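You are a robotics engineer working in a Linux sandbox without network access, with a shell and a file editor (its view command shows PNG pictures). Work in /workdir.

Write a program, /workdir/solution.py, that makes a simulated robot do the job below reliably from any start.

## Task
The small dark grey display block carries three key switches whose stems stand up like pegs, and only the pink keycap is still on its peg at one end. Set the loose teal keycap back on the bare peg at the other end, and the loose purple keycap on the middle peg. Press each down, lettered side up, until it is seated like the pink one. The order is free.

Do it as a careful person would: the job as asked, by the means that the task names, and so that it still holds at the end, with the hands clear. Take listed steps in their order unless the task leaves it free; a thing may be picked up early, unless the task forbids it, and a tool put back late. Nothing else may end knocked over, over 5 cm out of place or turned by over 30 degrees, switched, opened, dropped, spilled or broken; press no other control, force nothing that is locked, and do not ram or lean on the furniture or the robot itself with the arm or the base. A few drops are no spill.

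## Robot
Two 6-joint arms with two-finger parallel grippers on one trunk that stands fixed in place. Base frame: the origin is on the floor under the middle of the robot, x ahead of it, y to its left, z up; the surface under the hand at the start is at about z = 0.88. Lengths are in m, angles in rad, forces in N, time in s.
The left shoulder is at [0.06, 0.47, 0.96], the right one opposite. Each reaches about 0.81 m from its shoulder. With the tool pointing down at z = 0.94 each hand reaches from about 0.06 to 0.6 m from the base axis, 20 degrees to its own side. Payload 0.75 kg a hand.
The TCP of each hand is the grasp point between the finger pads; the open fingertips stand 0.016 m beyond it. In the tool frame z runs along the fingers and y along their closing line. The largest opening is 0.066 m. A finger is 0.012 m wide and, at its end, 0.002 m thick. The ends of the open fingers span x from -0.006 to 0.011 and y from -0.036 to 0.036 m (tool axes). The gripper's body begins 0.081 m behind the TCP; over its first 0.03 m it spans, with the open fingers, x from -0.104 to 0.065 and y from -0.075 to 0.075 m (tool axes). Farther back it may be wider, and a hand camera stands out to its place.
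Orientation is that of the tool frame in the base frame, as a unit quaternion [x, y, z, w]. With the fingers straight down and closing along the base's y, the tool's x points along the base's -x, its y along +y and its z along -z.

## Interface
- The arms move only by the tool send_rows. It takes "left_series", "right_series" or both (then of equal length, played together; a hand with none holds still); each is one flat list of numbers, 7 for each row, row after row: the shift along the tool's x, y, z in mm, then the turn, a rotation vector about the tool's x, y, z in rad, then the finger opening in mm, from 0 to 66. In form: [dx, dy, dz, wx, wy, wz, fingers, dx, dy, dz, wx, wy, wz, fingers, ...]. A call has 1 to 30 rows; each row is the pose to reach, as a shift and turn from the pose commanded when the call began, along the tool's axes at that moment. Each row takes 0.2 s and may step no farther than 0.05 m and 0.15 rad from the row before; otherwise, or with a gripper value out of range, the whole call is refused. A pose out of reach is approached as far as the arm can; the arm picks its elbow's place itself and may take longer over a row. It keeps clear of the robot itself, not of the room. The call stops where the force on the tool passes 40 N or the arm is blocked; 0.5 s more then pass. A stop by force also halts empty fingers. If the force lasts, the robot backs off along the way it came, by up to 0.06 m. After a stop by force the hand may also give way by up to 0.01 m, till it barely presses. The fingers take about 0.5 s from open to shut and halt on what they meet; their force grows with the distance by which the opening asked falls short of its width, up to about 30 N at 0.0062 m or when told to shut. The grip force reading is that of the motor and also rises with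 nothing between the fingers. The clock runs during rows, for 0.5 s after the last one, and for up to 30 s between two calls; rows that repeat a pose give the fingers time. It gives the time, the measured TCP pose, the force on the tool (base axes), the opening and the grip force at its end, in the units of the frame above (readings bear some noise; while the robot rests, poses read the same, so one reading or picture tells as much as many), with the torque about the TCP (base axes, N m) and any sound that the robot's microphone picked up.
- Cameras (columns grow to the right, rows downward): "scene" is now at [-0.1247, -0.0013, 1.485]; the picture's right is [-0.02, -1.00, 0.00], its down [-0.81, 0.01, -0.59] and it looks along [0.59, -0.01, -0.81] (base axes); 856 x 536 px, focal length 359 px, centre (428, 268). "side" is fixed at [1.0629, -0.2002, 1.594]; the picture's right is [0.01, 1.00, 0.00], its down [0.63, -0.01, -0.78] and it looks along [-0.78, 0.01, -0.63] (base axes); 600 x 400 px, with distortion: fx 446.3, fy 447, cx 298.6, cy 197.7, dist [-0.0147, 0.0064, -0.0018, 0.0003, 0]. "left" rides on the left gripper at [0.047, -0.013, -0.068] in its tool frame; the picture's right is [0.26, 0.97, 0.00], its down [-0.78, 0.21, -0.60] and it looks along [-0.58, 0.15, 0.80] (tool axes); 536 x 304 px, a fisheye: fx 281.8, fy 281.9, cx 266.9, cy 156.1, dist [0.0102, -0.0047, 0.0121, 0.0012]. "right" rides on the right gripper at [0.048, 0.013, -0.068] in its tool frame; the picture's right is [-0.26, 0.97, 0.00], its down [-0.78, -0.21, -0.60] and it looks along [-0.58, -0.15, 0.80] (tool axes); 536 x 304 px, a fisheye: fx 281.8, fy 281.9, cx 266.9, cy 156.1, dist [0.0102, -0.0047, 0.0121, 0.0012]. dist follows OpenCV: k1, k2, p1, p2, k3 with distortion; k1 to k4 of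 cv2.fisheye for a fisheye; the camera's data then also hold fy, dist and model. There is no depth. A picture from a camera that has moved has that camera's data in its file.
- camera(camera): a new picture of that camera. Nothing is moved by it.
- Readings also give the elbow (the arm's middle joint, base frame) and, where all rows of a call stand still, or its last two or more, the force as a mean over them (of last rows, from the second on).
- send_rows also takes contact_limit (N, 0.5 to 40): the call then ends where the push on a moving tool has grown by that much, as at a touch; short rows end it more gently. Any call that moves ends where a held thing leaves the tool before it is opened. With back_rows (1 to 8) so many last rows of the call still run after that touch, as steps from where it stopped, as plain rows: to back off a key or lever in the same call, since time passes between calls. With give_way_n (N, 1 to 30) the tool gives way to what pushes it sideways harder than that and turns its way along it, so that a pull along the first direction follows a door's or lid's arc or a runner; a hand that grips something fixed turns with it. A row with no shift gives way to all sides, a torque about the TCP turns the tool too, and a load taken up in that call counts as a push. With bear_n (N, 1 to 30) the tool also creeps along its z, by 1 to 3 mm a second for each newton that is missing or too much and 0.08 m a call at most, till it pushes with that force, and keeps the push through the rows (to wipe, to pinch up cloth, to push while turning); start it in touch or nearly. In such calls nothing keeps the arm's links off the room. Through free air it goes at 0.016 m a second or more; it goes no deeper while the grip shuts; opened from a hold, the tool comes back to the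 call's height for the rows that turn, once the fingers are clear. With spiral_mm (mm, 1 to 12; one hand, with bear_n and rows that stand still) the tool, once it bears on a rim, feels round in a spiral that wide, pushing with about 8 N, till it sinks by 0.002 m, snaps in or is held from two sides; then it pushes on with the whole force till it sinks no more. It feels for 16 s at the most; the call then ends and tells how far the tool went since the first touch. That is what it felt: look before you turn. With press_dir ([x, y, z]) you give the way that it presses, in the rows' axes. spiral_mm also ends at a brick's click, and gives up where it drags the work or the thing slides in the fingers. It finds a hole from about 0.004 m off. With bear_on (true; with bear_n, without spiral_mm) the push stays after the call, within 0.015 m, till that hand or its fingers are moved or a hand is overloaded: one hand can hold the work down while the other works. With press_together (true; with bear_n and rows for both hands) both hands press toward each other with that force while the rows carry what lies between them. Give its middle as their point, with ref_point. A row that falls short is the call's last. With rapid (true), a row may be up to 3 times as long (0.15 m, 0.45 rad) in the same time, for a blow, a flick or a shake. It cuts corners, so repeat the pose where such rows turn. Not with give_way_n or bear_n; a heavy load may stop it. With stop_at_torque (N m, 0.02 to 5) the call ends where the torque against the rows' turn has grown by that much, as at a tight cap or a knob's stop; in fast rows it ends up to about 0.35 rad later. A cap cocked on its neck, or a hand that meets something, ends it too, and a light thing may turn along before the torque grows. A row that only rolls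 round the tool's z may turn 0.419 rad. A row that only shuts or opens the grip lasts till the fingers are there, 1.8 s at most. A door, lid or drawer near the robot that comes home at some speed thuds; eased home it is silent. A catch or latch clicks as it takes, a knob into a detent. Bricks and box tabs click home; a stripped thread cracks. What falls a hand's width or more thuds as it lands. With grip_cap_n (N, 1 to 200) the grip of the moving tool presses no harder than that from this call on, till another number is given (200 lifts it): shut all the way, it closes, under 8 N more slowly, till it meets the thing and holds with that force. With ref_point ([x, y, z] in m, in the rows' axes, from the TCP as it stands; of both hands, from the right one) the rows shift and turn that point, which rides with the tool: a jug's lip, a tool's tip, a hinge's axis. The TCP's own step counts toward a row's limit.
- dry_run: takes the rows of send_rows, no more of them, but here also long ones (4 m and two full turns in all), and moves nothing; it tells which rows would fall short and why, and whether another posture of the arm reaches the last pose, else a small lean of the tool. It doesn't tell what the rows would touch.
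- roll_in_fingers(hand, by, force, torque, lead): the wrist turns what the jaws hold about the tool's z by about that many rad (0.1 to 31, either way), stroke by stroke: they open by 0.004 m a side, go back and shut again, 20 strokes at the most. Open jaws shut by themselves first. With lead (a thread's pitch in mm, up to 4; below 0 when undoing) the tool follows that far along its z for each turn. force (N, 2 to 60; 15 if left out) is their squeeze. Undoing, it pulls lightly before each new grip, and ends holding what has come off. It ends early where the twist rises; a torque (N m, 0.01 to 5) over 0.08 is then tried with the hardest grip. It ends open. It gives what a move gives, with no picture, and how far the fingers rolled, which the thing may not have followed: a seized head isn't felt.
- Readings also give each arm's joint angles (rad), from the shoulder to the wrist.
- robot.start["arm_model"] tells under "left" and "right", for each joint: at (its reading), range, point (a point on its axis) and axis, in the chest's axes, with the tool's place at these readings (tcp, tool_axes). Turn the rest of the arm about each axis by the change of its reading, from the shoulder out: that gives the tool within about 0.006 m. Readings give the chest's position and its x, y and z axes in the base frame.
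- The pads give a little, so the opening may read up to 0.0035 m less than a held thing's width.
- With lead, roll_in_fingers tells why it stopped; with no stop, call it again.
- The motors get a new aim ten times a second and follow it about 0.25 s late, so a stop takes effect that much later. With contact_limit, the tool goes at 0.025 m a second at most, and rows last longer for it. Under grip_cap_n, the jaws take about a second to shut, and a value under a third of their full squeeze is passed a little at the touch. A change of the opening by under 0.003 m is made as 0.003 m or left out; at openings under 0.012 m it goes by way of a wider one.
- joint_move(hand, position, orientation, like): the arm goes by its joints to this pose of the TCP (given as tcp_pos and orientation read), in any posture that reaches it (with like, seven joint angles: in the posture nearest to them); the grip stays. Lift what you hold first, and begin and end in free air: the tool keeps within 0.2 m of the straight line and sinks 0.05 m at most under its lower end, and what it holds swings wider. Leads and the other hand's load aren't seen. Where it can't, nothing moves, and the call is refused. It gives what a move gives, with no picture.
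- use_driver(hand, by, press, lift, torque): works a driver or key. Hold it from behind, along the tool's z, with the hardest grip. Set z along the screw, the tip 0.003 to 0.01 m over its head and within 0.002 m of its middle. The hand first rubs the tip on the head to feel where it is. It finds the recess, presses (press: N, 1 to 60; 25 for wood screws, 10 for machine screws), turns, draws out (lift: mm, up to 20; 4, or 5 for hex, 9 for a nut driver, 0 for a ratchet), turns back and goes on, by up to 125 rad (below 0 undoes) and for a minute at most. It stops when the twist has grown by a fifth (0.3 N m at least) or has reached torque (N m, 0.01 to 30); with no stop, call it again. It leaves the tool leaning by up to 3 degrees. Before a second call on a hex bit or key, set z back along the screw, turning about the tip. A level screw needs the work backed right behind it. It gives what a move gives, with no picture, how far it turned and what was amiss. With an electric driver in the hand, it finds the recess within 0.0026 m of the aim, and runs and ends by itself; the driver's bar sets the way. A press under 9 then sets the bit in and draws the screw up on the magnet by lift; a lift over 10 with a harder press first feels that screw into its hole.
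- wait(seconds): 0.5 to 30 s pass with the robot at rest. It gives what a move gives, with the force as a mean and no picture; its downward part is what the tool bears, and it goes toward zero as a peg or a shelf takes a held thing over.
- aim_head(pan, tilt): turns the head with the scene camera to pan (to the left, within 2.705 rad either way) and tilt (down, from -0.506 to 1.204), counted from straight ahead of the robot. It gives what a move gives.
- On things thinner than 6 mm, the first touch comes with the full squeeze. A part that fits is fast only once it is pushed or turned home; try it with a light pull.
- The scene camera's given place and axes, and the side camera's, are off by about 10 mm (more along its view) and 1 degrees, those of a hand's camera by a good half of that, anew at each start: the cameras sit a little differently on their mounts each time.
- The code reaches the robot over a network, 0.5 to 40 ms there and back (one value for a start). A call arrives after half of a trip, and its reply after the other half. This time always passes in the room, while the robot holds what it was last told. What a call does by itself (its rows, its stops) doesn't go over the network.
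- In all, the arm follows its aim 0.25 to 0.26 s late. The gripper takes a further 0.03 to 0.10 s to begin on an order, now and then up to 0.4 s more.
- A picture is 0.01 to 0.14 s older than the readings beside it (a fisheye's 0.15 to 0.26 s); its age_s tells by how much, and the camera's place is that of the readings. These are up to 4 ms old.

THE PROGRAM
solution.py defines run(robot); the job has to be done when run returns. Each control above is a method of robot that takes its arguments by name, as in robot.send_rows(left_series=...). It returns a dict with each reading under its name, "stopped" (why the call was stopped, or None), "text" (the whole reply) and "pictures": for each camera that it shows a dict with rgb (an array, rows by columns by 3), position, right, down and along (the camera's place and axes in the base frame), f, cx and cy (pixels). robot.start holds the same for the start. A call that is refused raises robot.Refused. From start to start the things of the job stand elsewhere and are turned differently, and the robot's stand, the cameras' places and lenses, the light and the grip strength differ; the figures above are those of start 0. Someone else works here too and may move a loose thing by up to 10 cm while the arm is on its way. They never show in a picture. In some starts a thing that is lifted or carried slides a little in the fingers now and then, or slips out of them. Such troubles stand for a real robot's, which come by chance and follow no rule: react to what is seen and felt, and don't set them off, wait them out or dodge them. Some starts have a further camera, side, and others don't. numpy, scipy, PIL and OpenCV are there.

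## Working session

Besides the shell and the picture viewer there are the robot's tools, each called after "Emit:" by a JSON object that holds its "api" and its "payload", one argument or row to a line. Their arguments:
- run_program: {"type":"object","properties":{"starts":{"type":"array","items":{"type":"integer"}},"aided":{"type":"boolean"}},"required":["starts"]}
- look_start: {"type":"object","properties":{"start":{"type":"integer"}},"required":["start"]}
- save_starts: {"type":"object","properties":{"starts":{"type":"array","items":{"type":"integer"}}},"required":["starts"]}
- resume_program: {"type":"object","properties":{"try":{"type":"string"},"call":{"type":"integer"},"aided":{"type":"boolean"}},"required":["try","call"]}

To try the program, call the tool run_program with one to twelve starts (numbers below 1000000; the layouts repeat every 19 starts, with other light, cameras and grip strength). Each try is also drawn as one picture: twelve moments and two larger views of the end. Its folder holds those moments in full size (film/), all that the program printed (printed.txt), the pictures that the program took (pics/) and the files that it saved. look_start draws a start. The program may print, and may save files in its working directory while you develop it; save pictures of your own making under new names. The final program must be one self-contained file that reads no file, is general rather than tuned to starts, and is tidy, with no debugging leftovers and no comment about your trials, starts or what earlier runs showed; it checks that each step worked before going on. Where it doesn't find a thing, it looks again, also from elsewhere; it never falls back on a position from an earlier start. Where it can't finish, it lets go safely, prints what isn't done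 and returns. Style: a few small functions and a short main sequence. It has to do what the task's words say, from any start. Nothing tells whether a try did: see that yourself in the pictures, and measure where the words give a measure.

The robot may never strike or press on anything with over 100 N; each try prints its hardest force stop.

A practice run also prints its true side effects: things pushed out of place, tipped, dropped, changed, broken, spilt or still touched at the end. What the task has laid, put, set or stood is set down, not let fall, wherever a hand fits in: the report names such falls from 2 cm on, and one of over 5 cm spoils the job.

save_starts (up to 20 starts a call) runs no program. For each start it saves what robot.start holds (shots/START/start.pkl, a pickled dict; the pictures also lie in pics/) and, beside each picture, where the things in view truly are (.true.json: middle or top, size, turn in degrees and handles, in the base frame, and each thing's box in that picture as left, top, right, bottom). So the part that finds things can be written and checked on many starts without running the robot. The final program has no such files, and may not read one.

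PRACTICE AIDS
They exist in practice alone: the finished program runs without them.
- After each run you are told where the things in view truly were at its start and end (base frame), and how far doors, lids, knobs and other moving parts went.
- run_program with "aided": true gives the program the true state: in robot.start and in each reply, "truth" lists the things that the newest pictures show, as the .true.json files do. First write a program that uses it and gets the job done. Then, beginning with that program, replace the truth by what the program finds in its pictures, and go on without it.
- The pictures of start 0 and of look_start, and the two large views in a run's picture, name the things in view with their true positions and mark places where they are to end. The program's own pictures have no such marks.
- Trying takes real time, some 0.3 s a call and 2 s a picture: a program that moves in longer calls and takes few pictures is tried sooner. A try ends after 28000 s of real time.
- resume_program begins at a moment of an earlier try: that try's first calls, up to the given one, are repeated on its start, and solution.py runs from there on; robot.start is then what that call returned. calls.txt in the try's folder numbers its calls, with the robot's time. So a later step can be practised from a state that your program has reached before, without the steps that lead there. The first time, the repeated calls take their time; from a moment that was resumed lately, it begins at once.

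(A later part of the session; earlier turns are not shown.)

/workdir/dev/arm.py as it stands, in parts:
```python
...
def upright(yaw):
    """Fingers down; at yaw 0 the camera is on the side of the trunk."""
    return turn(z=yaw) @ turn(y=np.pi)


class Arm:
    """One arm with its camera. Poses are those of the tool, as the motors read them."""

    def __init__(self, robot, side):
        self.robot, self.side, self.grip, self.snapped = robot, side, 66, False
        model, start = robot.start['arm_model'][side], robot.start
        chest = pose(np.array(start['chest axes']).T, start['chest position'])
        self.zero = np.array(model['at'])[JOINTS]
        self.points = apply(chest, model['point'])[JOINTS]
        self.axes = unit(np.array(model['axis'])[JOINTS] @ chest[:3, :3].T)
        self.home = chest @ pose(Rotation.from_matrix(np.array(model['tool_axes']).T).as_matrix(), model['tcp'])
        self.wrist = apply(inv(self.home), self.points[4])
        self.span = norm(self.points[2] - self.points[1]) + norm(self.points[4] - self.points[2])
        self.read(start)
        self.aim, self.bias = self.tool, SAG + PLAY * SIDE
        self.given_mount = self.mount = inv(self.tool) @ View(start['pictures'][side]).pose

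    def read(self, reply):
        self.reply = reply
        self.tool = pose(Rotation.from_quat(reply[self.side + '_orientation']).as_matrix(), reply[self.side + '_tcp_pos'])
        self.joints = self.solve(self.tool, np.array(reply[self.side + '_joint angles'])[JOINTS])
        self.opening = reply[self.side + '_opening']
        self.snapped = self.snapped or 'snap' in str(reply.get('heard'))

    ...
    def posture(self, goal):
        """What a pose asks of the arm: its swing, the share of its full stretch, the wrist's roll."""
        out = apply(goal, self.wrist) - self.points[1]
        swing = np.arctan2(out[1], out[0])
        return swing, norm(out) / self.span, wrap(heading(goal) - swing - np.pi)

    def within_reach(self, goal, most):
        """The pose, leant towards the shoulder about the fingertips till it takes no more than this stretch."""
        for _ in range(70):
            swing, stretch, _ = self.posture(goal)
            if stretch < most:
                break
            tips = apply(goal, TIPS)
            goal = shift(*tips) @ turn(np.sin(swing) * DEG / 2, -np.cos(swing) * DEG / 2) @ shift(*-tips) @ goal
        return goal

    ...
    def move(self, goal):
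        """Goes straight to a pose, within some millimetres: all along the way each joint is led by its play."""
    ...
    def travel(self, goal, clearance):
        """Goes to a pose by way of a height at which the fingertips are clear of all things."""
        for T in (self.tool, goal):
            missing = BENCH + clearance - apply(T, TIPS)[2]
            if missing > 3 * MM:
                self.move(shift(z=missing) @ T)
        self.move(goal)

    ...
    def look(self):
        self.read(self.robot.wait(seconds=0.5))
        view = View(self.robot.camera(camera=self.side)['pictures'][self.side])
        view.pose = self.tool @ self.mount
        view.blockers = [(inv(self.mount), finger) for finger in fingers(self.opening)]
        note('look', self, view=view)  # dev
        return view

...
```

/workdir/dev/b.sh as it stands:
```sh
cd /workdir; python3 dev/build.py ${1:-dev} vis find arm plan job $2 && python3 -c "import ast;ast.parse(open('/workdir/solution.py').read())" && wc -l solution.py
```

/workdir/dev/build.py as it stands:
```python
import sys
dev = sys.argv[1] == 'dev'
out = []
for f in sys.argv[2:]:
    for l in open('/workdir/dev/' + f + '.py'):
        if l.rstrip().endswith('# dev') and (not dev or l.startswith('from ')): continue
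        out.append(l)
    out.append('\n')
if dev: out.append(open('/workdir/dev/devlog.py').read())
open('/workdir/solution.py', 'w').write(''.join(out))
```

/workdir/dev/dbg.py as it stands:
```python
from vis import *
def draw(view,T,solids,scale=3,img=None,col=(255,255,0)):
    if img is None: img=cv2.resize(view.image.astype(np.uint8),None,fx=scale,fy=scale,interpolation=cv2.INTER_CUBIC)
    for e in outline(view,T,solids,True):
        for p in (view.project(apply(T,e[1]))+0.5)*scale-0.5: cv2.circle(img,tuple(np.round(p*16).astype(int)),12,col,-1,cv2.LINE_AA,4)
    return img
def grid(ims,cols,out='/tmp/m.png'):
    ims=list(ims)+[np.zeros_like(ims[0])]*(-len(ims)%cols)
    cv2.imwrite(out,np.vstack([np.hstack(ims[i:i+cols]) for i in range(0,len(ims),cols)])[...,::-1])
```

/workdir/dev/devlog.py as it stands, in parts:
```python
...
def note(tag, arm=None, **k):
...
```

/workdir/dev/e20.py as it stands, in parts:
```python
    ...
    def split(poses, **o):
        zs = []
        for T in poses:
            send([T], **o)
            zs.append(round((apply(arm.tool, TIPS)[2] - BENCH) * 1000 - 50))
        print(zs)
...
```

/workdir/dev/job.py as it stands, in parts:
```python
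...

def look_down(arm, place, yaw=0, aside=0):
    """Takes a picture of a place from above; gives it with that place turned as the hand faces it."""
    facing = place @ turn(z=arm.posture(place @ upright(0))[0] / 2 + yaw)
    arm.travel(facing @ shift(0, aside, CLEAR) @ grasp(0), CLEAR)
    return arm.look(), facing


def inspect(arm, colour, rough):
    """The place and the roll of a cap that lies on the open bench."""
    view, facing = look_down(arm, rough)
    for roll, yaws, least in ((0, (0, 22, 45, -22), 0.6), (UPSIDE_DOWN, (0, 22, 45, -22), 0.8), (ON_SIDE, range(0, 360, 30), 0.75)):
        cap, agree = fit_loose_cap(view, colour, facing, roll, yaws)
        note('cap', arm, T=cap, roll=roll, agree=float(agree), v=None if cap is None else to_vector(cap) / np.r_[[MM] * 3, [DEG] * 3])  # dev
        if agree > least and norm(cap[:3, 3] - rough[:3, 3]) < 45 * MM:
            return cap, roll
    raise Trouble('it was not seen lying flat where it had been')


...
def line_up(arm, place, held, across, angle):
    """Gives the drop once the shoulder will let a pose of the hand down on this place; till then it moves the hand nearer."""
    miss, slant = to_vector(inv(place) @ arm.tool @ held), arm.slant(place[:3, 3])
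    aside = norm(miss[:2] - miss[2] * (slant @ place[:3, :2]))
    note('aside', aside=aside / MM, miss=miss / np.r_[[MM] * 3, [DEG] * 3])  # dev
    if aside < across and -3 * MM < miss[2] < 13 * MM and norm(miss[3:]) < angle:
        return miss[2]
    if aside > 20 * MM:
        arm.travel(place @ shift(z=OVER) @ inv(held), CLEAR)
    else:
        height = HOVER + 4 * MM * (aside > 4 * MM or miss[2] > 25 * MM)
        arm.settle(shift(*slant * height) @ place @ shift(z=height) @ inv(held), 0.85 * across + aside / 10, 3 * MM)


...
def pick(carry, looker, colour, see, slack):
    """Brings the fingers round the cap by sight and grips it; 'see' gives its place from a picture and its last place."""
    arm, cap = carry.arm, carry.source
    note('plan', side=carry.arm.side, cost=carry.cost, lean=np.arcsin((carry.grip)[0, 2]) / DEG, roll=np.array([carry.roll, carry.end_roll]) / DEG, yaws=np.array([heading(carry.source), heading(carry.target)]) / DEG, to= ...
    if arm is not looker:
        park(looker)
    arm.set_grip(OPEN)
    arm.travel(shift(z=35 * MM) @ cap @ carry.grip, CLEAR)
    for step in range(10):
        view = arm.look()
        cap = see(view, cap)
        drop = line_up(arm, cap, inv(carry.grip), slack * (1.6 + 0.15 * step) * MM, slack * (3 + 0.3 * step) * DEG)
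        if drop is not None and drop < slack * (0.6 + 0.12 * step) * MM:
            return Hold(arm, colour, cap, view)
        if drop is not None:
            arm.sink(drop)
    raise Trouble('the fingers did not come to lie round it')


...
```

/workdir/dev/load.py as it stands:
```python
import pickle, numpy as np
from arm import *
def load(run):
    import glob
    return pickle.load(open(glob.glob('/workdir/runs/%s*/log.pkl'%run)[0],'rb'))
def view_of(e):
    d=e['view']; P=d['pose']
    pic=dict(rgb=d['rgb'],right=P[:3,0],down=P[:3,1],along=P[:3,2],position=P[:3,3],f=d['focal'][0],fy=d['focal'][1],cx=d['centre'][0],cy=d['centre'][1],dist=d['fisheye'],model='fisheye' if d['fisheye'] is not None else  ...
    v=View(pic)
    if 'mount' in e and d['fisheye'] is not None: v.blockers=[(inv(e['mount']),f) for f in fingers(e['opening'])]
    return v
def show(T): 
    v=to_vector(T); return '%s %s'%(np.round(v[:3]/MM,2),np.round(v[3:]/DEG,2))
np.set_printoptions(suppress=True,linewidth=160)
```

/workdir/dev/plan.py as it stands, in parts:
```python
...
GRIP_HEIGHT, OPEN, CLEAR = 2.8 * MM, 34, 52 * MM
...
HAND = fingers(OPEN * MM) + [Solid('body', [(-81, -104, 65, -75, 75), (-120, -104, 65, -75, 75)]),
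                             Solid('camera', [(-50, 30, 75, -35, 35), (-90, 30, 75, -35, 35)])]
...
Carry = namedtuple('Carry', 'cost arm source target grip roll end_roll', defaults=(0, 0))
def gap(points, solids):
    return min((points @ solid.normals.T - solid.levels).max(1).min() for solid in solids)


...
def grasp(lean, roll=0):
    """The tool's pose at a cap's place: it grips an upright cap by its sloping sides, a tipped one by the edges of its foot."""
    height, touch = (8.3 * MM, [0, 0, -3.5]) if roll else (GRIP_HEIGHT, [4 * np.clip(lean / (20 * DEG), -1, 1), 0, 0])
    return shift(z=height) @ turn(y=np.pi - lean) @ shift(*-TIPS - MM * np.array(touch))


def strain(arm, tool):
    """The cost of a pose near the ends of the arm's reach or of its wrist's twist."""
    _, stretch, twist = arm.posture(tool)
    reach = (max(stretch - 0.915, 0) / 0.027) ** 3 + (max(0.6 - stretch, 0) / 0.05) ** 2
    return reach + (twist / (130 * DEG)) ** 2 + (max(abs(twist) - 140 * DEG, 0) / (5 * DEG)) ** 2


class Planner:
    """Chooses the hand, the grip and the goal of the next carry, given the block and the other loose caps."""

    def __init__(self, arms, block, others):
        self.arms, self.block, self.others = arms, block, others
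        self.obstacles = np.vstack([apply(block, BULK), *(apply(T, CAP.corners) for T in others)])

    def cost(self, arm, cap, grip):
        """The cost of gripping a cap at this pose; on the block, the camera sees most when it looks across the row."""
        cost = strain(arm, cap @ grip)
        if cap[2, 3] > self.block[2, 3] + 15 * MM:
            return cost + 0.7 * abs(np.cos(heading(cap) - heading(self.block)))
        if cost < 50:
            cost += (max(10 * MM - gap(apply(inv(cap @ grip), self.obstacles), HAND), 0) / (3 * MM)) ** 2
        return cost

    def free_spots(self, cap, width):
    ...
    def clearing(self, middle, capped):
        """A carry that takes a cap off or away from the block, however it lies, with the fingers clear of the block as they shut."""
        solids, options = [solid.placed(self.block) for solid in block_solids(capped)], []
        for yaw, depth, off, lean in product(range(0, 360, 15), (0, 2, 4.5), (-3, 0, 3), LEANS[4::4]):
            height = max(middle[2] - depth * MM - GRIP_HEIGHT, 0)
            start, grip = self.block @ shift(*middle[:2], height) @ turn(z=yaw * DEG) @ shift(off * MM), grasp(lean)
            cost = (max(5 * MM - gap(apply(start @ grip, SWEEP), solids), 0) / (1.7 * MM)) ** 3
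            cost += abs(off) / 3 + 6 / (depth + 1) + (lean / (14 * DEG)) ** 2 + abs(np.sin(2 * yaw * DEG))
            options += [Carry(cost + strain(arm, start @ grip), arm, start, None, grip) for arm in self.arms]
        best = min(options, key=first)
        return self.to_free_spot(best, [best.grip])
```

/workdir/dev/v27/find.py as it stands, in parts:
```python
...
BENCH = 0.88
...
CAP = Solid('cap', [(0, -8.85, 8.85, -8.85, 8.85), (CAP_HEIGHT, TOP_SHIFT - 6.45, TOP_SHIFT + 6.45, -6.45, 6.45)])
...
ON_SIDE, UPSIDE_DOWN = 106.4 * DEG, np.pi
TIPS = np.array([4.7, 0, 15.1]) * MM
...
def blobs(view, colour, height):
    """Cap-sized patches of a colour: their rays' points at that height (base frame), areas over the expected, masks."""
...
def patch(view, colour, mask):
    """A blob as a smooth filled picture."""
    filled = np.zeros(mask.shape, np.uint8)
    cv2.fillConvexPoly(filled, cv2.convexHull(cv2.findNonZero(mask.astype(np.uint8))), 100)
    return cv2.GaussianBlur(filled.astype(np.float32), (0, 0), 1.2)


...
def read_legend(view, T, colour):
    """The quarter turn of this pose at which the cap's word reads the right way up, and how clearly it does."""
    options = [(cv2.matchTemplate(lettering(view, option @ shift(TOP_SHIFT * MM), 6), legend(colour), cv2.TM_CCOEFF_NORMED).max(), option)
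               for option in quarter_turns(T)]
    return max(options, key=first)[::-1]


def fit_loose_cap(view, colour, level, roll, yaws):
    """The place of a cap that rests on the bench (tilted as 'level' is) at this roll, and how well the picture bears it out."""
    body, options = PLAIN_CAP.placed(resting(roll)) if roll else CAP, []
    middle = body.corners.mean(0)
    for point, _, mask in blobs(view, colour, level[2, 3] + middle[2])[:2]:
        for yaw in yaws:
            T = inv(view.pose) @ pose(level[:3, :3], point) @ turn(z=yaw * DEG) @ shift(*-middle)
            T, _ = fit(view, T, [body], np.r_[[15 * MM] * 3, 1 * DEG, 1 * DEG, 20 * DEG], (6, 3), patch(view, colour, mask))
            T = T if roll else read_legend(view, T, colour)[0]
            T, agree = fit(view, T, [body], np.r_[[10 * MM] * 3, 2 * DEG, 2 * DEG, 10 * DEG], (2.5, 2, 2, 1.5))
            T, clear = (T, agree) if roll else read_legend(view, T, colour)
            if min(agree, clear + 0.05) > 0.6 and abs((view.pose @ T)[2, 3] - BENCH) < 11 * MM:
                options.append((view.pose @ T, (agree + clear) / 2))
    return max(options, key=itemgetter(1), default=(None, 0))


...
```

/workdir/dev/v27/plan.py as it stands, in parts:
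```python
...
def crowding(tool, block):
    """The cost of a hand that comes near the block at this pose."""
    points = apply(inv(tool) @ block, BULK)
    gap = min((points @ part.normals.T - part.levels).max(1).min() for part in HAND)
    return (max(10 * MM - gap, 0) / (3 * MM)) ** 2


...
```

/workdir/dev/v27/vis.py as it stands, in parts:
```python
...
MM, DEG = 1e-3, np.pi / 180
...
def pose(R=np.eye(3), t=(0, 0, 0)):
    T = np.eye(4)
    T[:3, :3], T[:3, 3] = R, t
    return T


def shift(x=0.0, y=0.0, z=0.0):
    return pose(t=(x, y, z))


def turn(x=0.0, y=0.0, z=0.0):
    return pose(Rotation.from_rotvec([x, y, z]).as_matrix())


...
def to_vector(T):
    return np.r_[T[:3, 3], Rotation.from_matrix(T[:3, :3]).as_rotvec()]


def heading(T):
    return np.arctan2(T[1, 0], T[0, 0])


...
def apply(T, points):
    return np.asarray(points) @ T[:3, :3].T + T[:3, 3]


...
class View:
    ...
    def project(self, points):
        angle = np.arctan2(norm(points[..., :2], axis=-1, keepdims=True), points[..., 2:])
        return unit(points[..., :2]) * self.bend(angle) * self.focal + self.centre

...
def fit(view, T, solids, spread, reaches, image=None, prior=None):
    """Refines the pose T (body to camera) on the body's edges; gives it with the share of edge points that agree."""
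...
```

View /tmp/m.png

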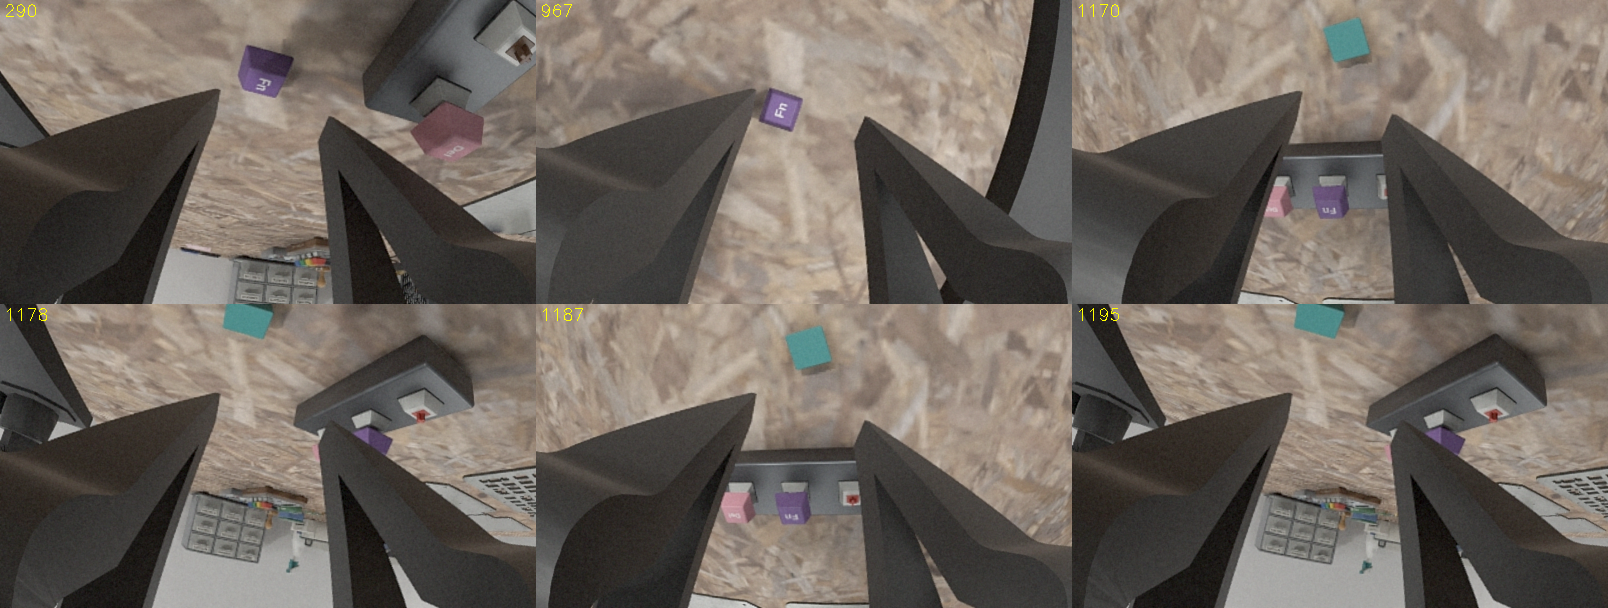

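```bash
cd /workdir/dev; cat > t40.py <<'E'
from load import *
from dbg import *
from job import *
import sys
L=load('032_start0')
for i,prev in ((290,286),(967,959)):
    v=view_of(L[i]); level=L[prev]['T']; colour='purple'
    print(i, show(level))
    body=CAP; middle=body.corners.mean(0); ims=[]
    for point,size,mask in blobs(v,colour,level[2,3]+middle[2])[:2]:
        print(' blob',point,size)
        for q in range(1):
          for yaw in (0,15,-15):
            T = inv(v.pose) @ pose(level[:3, :3], point) @ turn(z=yaw * DEG) @ shift(*-middle)
            T, a0 = fit(v, T, [body], np.r_[[15 * MM] * 3, 1 * DEG, 1 * DEG, 20 * DEG], (6, 3), patch(v, colour, mask))
            T,c0 = read_legend(v, T, colour)
            T, agree = fit(v, T, [body], np.r_[[10 * MM] * 3, 2 * DEG, 2 * DEG, 10 * DEG], (2.5, 2, 2, 1.5))
            T, clear = read_legend(v, T, colour)
            print('  ',yaw,round(a0,2),round(c0,2),round(agree,2),round(clear,2),show(v.pose@T))
    im=draw(v,T,[body],6); uv=(v.project(T[:3,3])*6).astype(int)
    globals()['im%d'%i]=im[max(uv[1]-250,0):max(uv[1]-250,0)+500,uv[0]-250:uv[0]+250]
grid([im290,im967],2)
E
python3 t40.py
```

```text
290 [432.16  -7.51 878.83] [ 1.11 -4.03 -2.62]
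 blob [ 0.42790075 -0.00468719  0.88290696] 0.6230748544826378
   0 0.81 0.8 0.87 0.84 [429.82 -15.87 868.4 ] [ 5.81 -4.16 -4.06]
   15 0.77 0.77 0.87 0.84 [429.82 -15.83 868.43] [ 5.91 -4.13 -4.03]
   -15 0.78 0.79 0.86 0.84 [429.82 -15.86 868.39] [ 5.86 -4.13 -4.06]
967 [427.07 -21.39 882.7 ] [1.34 0.83 1.9 ]
 blob [ 0.43332191 -0.01799781  0.88677013] 0.6894808620131538
   0 0.95 0.87 0.98 0.86 [432.93 -15.99 868.11] [ 4.62 -3.46 -3.98]
   15 0.83 0.86 0.97 0.86 [432.94 -15.99 868.12] [ 4.57 -3.46 -4.  ]
   -15 0.91 0.87 0.97 0.86 [432.94 -15.99 868.16] [ 4.64 -3.45 -4.02]
```

View /tmp/m.png

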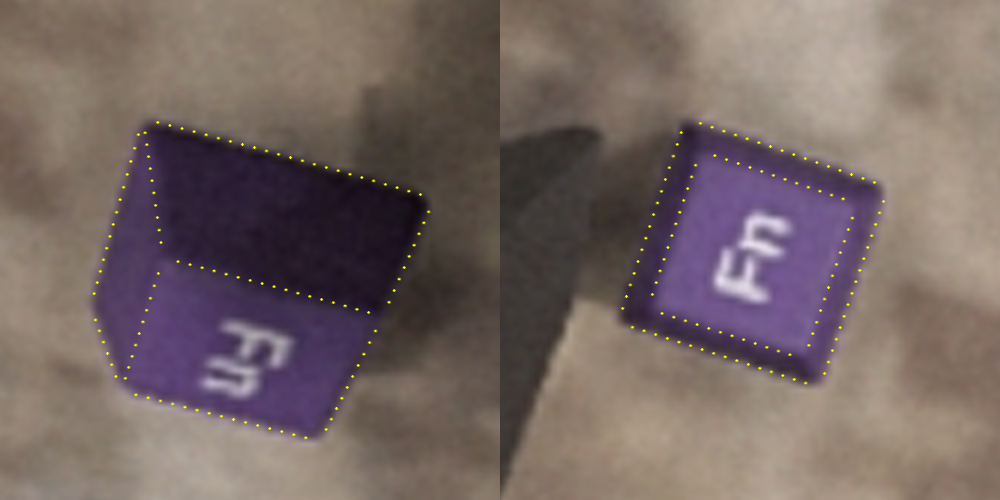

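```bash
cd /workdir/dev; cat > t41.py <<'E'
import glob,re,numpy as np
for d in sorted(glob.glob('/workdir/runs/02[3-9]_*')+glob.glob('/workdir/runs/03*')):
    try: L=open(d+'/log.txt').read()
    except: continue
    zc=[float(m.split(',')[2]) for m in re.findall(r' cap \{roll[^\n]*v: \[([^\]]*)\]',L)]
    zb=[float(m[1].split(',')[2]) for m in re.findall(r' sight \{agree: ([\d.]+), b: \[([^\]]*)\]',L) if float(m[0])>.7]
    if zc and zb: print(d[14:], 'cap %.0f..%.0f  block %.0f..%.0f'%(min(zc),max(zc),min(zb),max(zb)), end=' | ')
E
python3 t41.py
```

```text
025_start13 cap 873..882  block 881..881 | 026_start3 cap 880..889  block 882..884 | 027_start19 cap 869..882  block 873..882 | 027_start20 cap 878..880  block 878..880 | 027_start21 cap 880..884  block 883..884 | 027_start22 cap 881..883  block 883..885 | 027_start23 cap 878..888  block 880..880 | 027_start24 cap 878..881  block 880..881 | 027_start25 cap 877..880  block 878..880 | 027_start26 cap 878..881  block 880..881 | 027_start27 cap 878..882  block 880..882 | 027_start28 cap 879..882  block 882..882 | 027_start29 cap 878..880  block 879..881 | 027_start30 cap 880..883  block 882..884 | 030_start23 cap 878..882  block 879..880 | 031_start0 cap 869..882  block 869..879 | 031_start1 cap 878..880  block 873..880 | 031_start2 cap 876..891  block 883..885 | 031_start4 cap 877..882  block 880..881 | 031_start5 cap 877..881  block 878..881 | 031_start6 cap 876..880  block 878..880 | 032_start0 cap 869..889  block 866..883 | 032_start1 cap 877..879  block 875..882 | 032_start2 cap 880..884  block 882..885 | 032_start7 cap 871..881  block 878..881 | 032_start8 cap 870..883  block 878..885 | 032_start9 cap 877..882  block 880..884 | 
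```

```bash
cd /workdir/dev; mkdir -p v32; cp vis.py find.py arm.py plan.py job.py v32/; python3 - <<'E'
import re
def sub(f,a,b):
    s=open(f).read(); assert s.count(a)==1,(f,a,s.count(a)); open(f,'w').write(s.replace(a,b))
sub('find.py',"- BENCH) < 11 * MM","- BENCH) < 17 * MM")
sub('arm.py','''class Arm:
''','''def raised(tool, clearance):
    """The pose, lifted if need be till the fingertips are so far above the bench."""
    return shift(z=max(BENCH + clearance - apply(tool, TIPS)[2], 0)) @ tool


class Arm:
''')
sub('arm.py',"self.robot, self.side, self.grip, self.snapped = robot, side, 66, False","self.robot, self.side, self.grip, self.snapped, self.tried = robot, side, 66, False, []")
sub('arm.py','''    def within_reach(self, goal, most):
        """The pose, leant towards the shoulder about the fingertips till it takes no more than this stretch."""
''','''    def within_reach(self, goal, most, pivot=TIPS):
        """The pose, leant towards the shoulder about a point of the tool till it takes no more than this stretch."""
        pivot = apply(goal, pivot)
''')
sub('arm.py','''            tips = apply(goal, TIPS)
            goal = shift(*tips) @ turn(np.sin(swing) * DEG / 2, -np.cos(swing) * DEG / 2) @ shift(*-tips) @ goal
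''','''            goal = shift(*pivot) @ turn(np.sin(swing) * DEG / 2, -np.cos(swing) * DEG / 2) @ shift(*-pivot) @ goal
''')
sub('arm.py','''            missing = BENCH + clearance - apply(T, TIPS)[2]
            if missing > 3 * MM:
                self.move(shift(z=missing) @ T)
''','''            if apply(T, TIPS)[2] < BENCH + clearance - 3 * MM:
                self.move(raised(T, clearance))
''')
sub('plan.py','''class Planner:
''','''def repetition(arm, tool):
    """The cost of a grip like one that this hand has tried before."""
    return sum(4 * np.exp(-np.sum(((T - tool) / [0.5, 0.5, 0.5, 25 * MM]) ** 2)) for T in arm.tried)


class Planner:
''')
sub('plan.py','''    def cost(self, arm, cap, grip):
''','''    def crowding(self, tool, parts):
        """The cost of bringing these parts of the hand near what lies on the bench."""
        return (max(10 * MM - gap(apply(inv(tool), self.obstacles), parts), 0) / (3 * MM)) ** 2

    def cost(self, arm, cap, grip):
''')
sub('plan.py','''        if cost < 50:
            cost += (max(10 * MM - gap(apply(inv(cap @ grip), self.obstacles), HAND), 0) / (3 * MM)) ** 2
        return cost
''','''        return cost + self.crowding(cap @ grip, HAND) + repetition(arm, cap @ grip) if cost < 50 else cost
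''')
sub('plan.py','''            cost += abs(off) / 3 + 6 / (depth + 1) + (lean / (14 * DEG)) ** 2 + abs(np.sin(2 * yaw * DEG))
            options += [Carry(cost + strain(arm, start @ grip), arm, start, None, grip) for arm in self.arms]
''','''            cost += self.crowding(start @ grip, HAND[2:]) + (lean / (14 * DEG)) ** 2
            cost += abs(off) / 3 + 6 / (depth + 1) + abs(np.sin(2 * yaw * DEG))
            options += [Carry(cost + strain(arm, start @ grip) + repetition(arm, start @ grip), arm, start, None, grip)
                        for arm in self.arms]
''')
sub('job.py','''def look_down(arm, place, yaw=0, aside=0):
    """Takes a picture of a place from above; gives it with that place turned as the hand faces it."""
    facing = place @ turn(z=arm.posture(place @ upright(0))[0] / 2 + yaw)
    arm.travel(facing @ shift(0, aside, CLEAR) @ grasp(0), CLEAR)
    return arm.look(), facing
''','''def stand_off(arm, tool):
    """Goes to a safe height, drawn back from a pose so that the camera shows where its fingertips would be."""
    back = MM * np.array([8, 0, -52])
    arm.travel(raised(arm.within_reach(tool @ shift(*back), 0.93, TIPS - back), CLEAR), CLEAR)


def look_down(arm, place, yaw, aside=0):
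    """Takes a picture of a place from above; gives it with that place turned as the hand faces it."""
    facing = place @ turn(z=arm.posture(place @ upright(0))[0] / 2 + yaw)
    stand_off(arm, facing @ shift(y=aside) @ grasp(0))
    return arm.look(), facing
''')
sub('job.py','''    view, facing = look_down(arm, rough)
    for roll, yaws, least in ((0, (0, 22, 45, -22), 0.6), (UPSIDE_DOWN, (0, 22, 45, -22), 0.8), (ON_SIDE, range(0, 360, 30), 0.75)):
        cap, agree = fit_loose_cap(view, colour, facing, roll, yaws)
        note('cap', arm, T=cap, roll=roll, agree=float(agree), v=None if cap is None else to_vector(cap) / np.r_[[MM] * 3, [DEG] * 3])  # dev
        if agree > least and norm(cap[:3, 3] - rough[:3, 3]) < 45 * MM:
            return cap, roll
''','''    for yaw in (0, 50, -50):
        view, facing = look_down(arm, rough, yaw * DEG)
        for roll, yaws, least in ((0, (0, 22, 45, -22), 0.6), (UPSIDE_DOWN, (0, 22, 45, -22), 0.8), (ON_SIDE, range(0, 360, 30), 0.75)):
            cap, agree = fit_loose_cap(view, colour, facing, roll, yaws)
            note('cap', arm, T=cap, roll=roll, agree=float(agree), v=None if cap is None else to_vector(cap) / np.r_[[MM] * 3, [DEG] * 3])  # dev
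            if agree > least and norm(cap[:3, 3] - rough[:3, 3]) < 45 * MM:
                return cap, roll
''')
sub('job.py',"    if aside > 20 * MM:\n","    if norm(miss[:2]) > max(20 * MM, 1.2 * miss[2]):\n")
sub('job.py','''    arm.travel(shift(z=35 * MM) @ cap @ carry.grip, CLEAR)
''','''    arm.tried.append(cap @ carry.grip)
    stand_off(arm, cap @ carry.grip)
''')
E
cat > t42.py <<'E'
# re-test classification at inspect views with the wider window; count block edge points
from load import *
from job import *
import glob,sys
import vis
n=0
for d in sorted(glob.glob('/workdir/runs/02[4-7]_*')+glob.glob('/workdir/runs/03[12]*')):
    try: L=pickle.load(open(d+'/log.pkl','rb'))
    except Exception: continue
    for i,e in enumerate(L):
        if e['tag']=='cap' and 'side' in e and e['T'] is not None and e['roll']:
            j=max(k for k in range(i) if L[k]['tag']=='look')
            if L[i+1]['tag']!='plan': continue
            v=view_of(L[j]); T=e['T']
            colour=min(('teal','purple'),key=lambda c:min([norm(p[:2]-T[:2,3]) for p,_,_ in blobs(v,c,BENCH+5*MM)]+[1]))
            facing=shift(*T[:2,3],BENCH)@turn(z=heading(L[j]['tool'])+np.pi)
            out=[fit_loose_cap(v,colour,facing,r,(0,22,45,-22))[1] for r in (0,UPSIDE_DOWN)]
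            print(d[14:],i,colour,'roll %.0f agree %.2f'%(e['roll']/DEG,e['agree']),np.round(out,2),flush=True)
E
python3 t42.py
```

```text
025_start13 13 purple roll 106 agree 0.98 [0 0]
026_start3 12 teal roll 180 agree 0.99 [0.   0.99]
026_start3 173 teal roll 106 agree 0.96 [0 0]
026_start3 380 teal roll 180 agree 0.97 [0.   0.95]
027_start23 226 teal roll 180 agree 0.92 [0.   0.92]
027_start23 252 teal roll 180 agree 0.85 [0.   0.83]
031_start2 114 teal roll 106 agree 0.91 [0 0]
031_start2 193 teal roll 106 agree 1.00 [0 0]
031_start2 285 purple roll 106 agree 0.92 [0 0]
031_start2 358 purple roll 106 agree 0.86 [0.  0.6]
031_start2 436 purple roll 106 agree 0.86 [0 0]
031_start2 473 teal roll 106 agree 1.00 [0 0]
031_start2 542 teal roll 106 agree 0.91 [0 0]
031_start2 611 teal roll 180 agree 0.97 [0.   0.98]
031_start2 685 teal roll 106 agree 1.00 [0 0]
032_start0 1133 teal roll 106 agree 0.86 [0 0]
032_start0 1172 teal roll 180 agree 0.94 [0.   0.94]
032_start0 1189 teal roll 180 agree 1.00 [0. 1.]
032_start2 132 teal roll 180 agree 0.95 [0.   0.95]
032_start2 183 teal roll 180 agree 1.00 [0. 1.]
032_start2 299 teal roll 106 agree 0.78 [0 0]
032_start7 335 teal roll 106 agree 0.98 [0 0]
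032_start7 416 teal roll 180 agree 1.00 [0. 1.]
032_start7 469 teal roll 106 agree 0.95 [0 0]
032_start8 87 teal roll 180 agree 0.97 [0.   0.97]
032_start8 129 teal roll 106 agree 0.81 [0.   0.68]
032_start8 186 teal roll 180 agree 0.86 [0.   0.86]
032_start8 539 teal roll 180 agree 0.83 [0.   0.83]
032_start9 173 teal roll 106 agree 0.94 [0.   0.71]
```

```bash
cd /workdir/dev; sh b.sh dev; grep -c "on purpose" ../solution.py
```

```text
1179 solution.py
0
```

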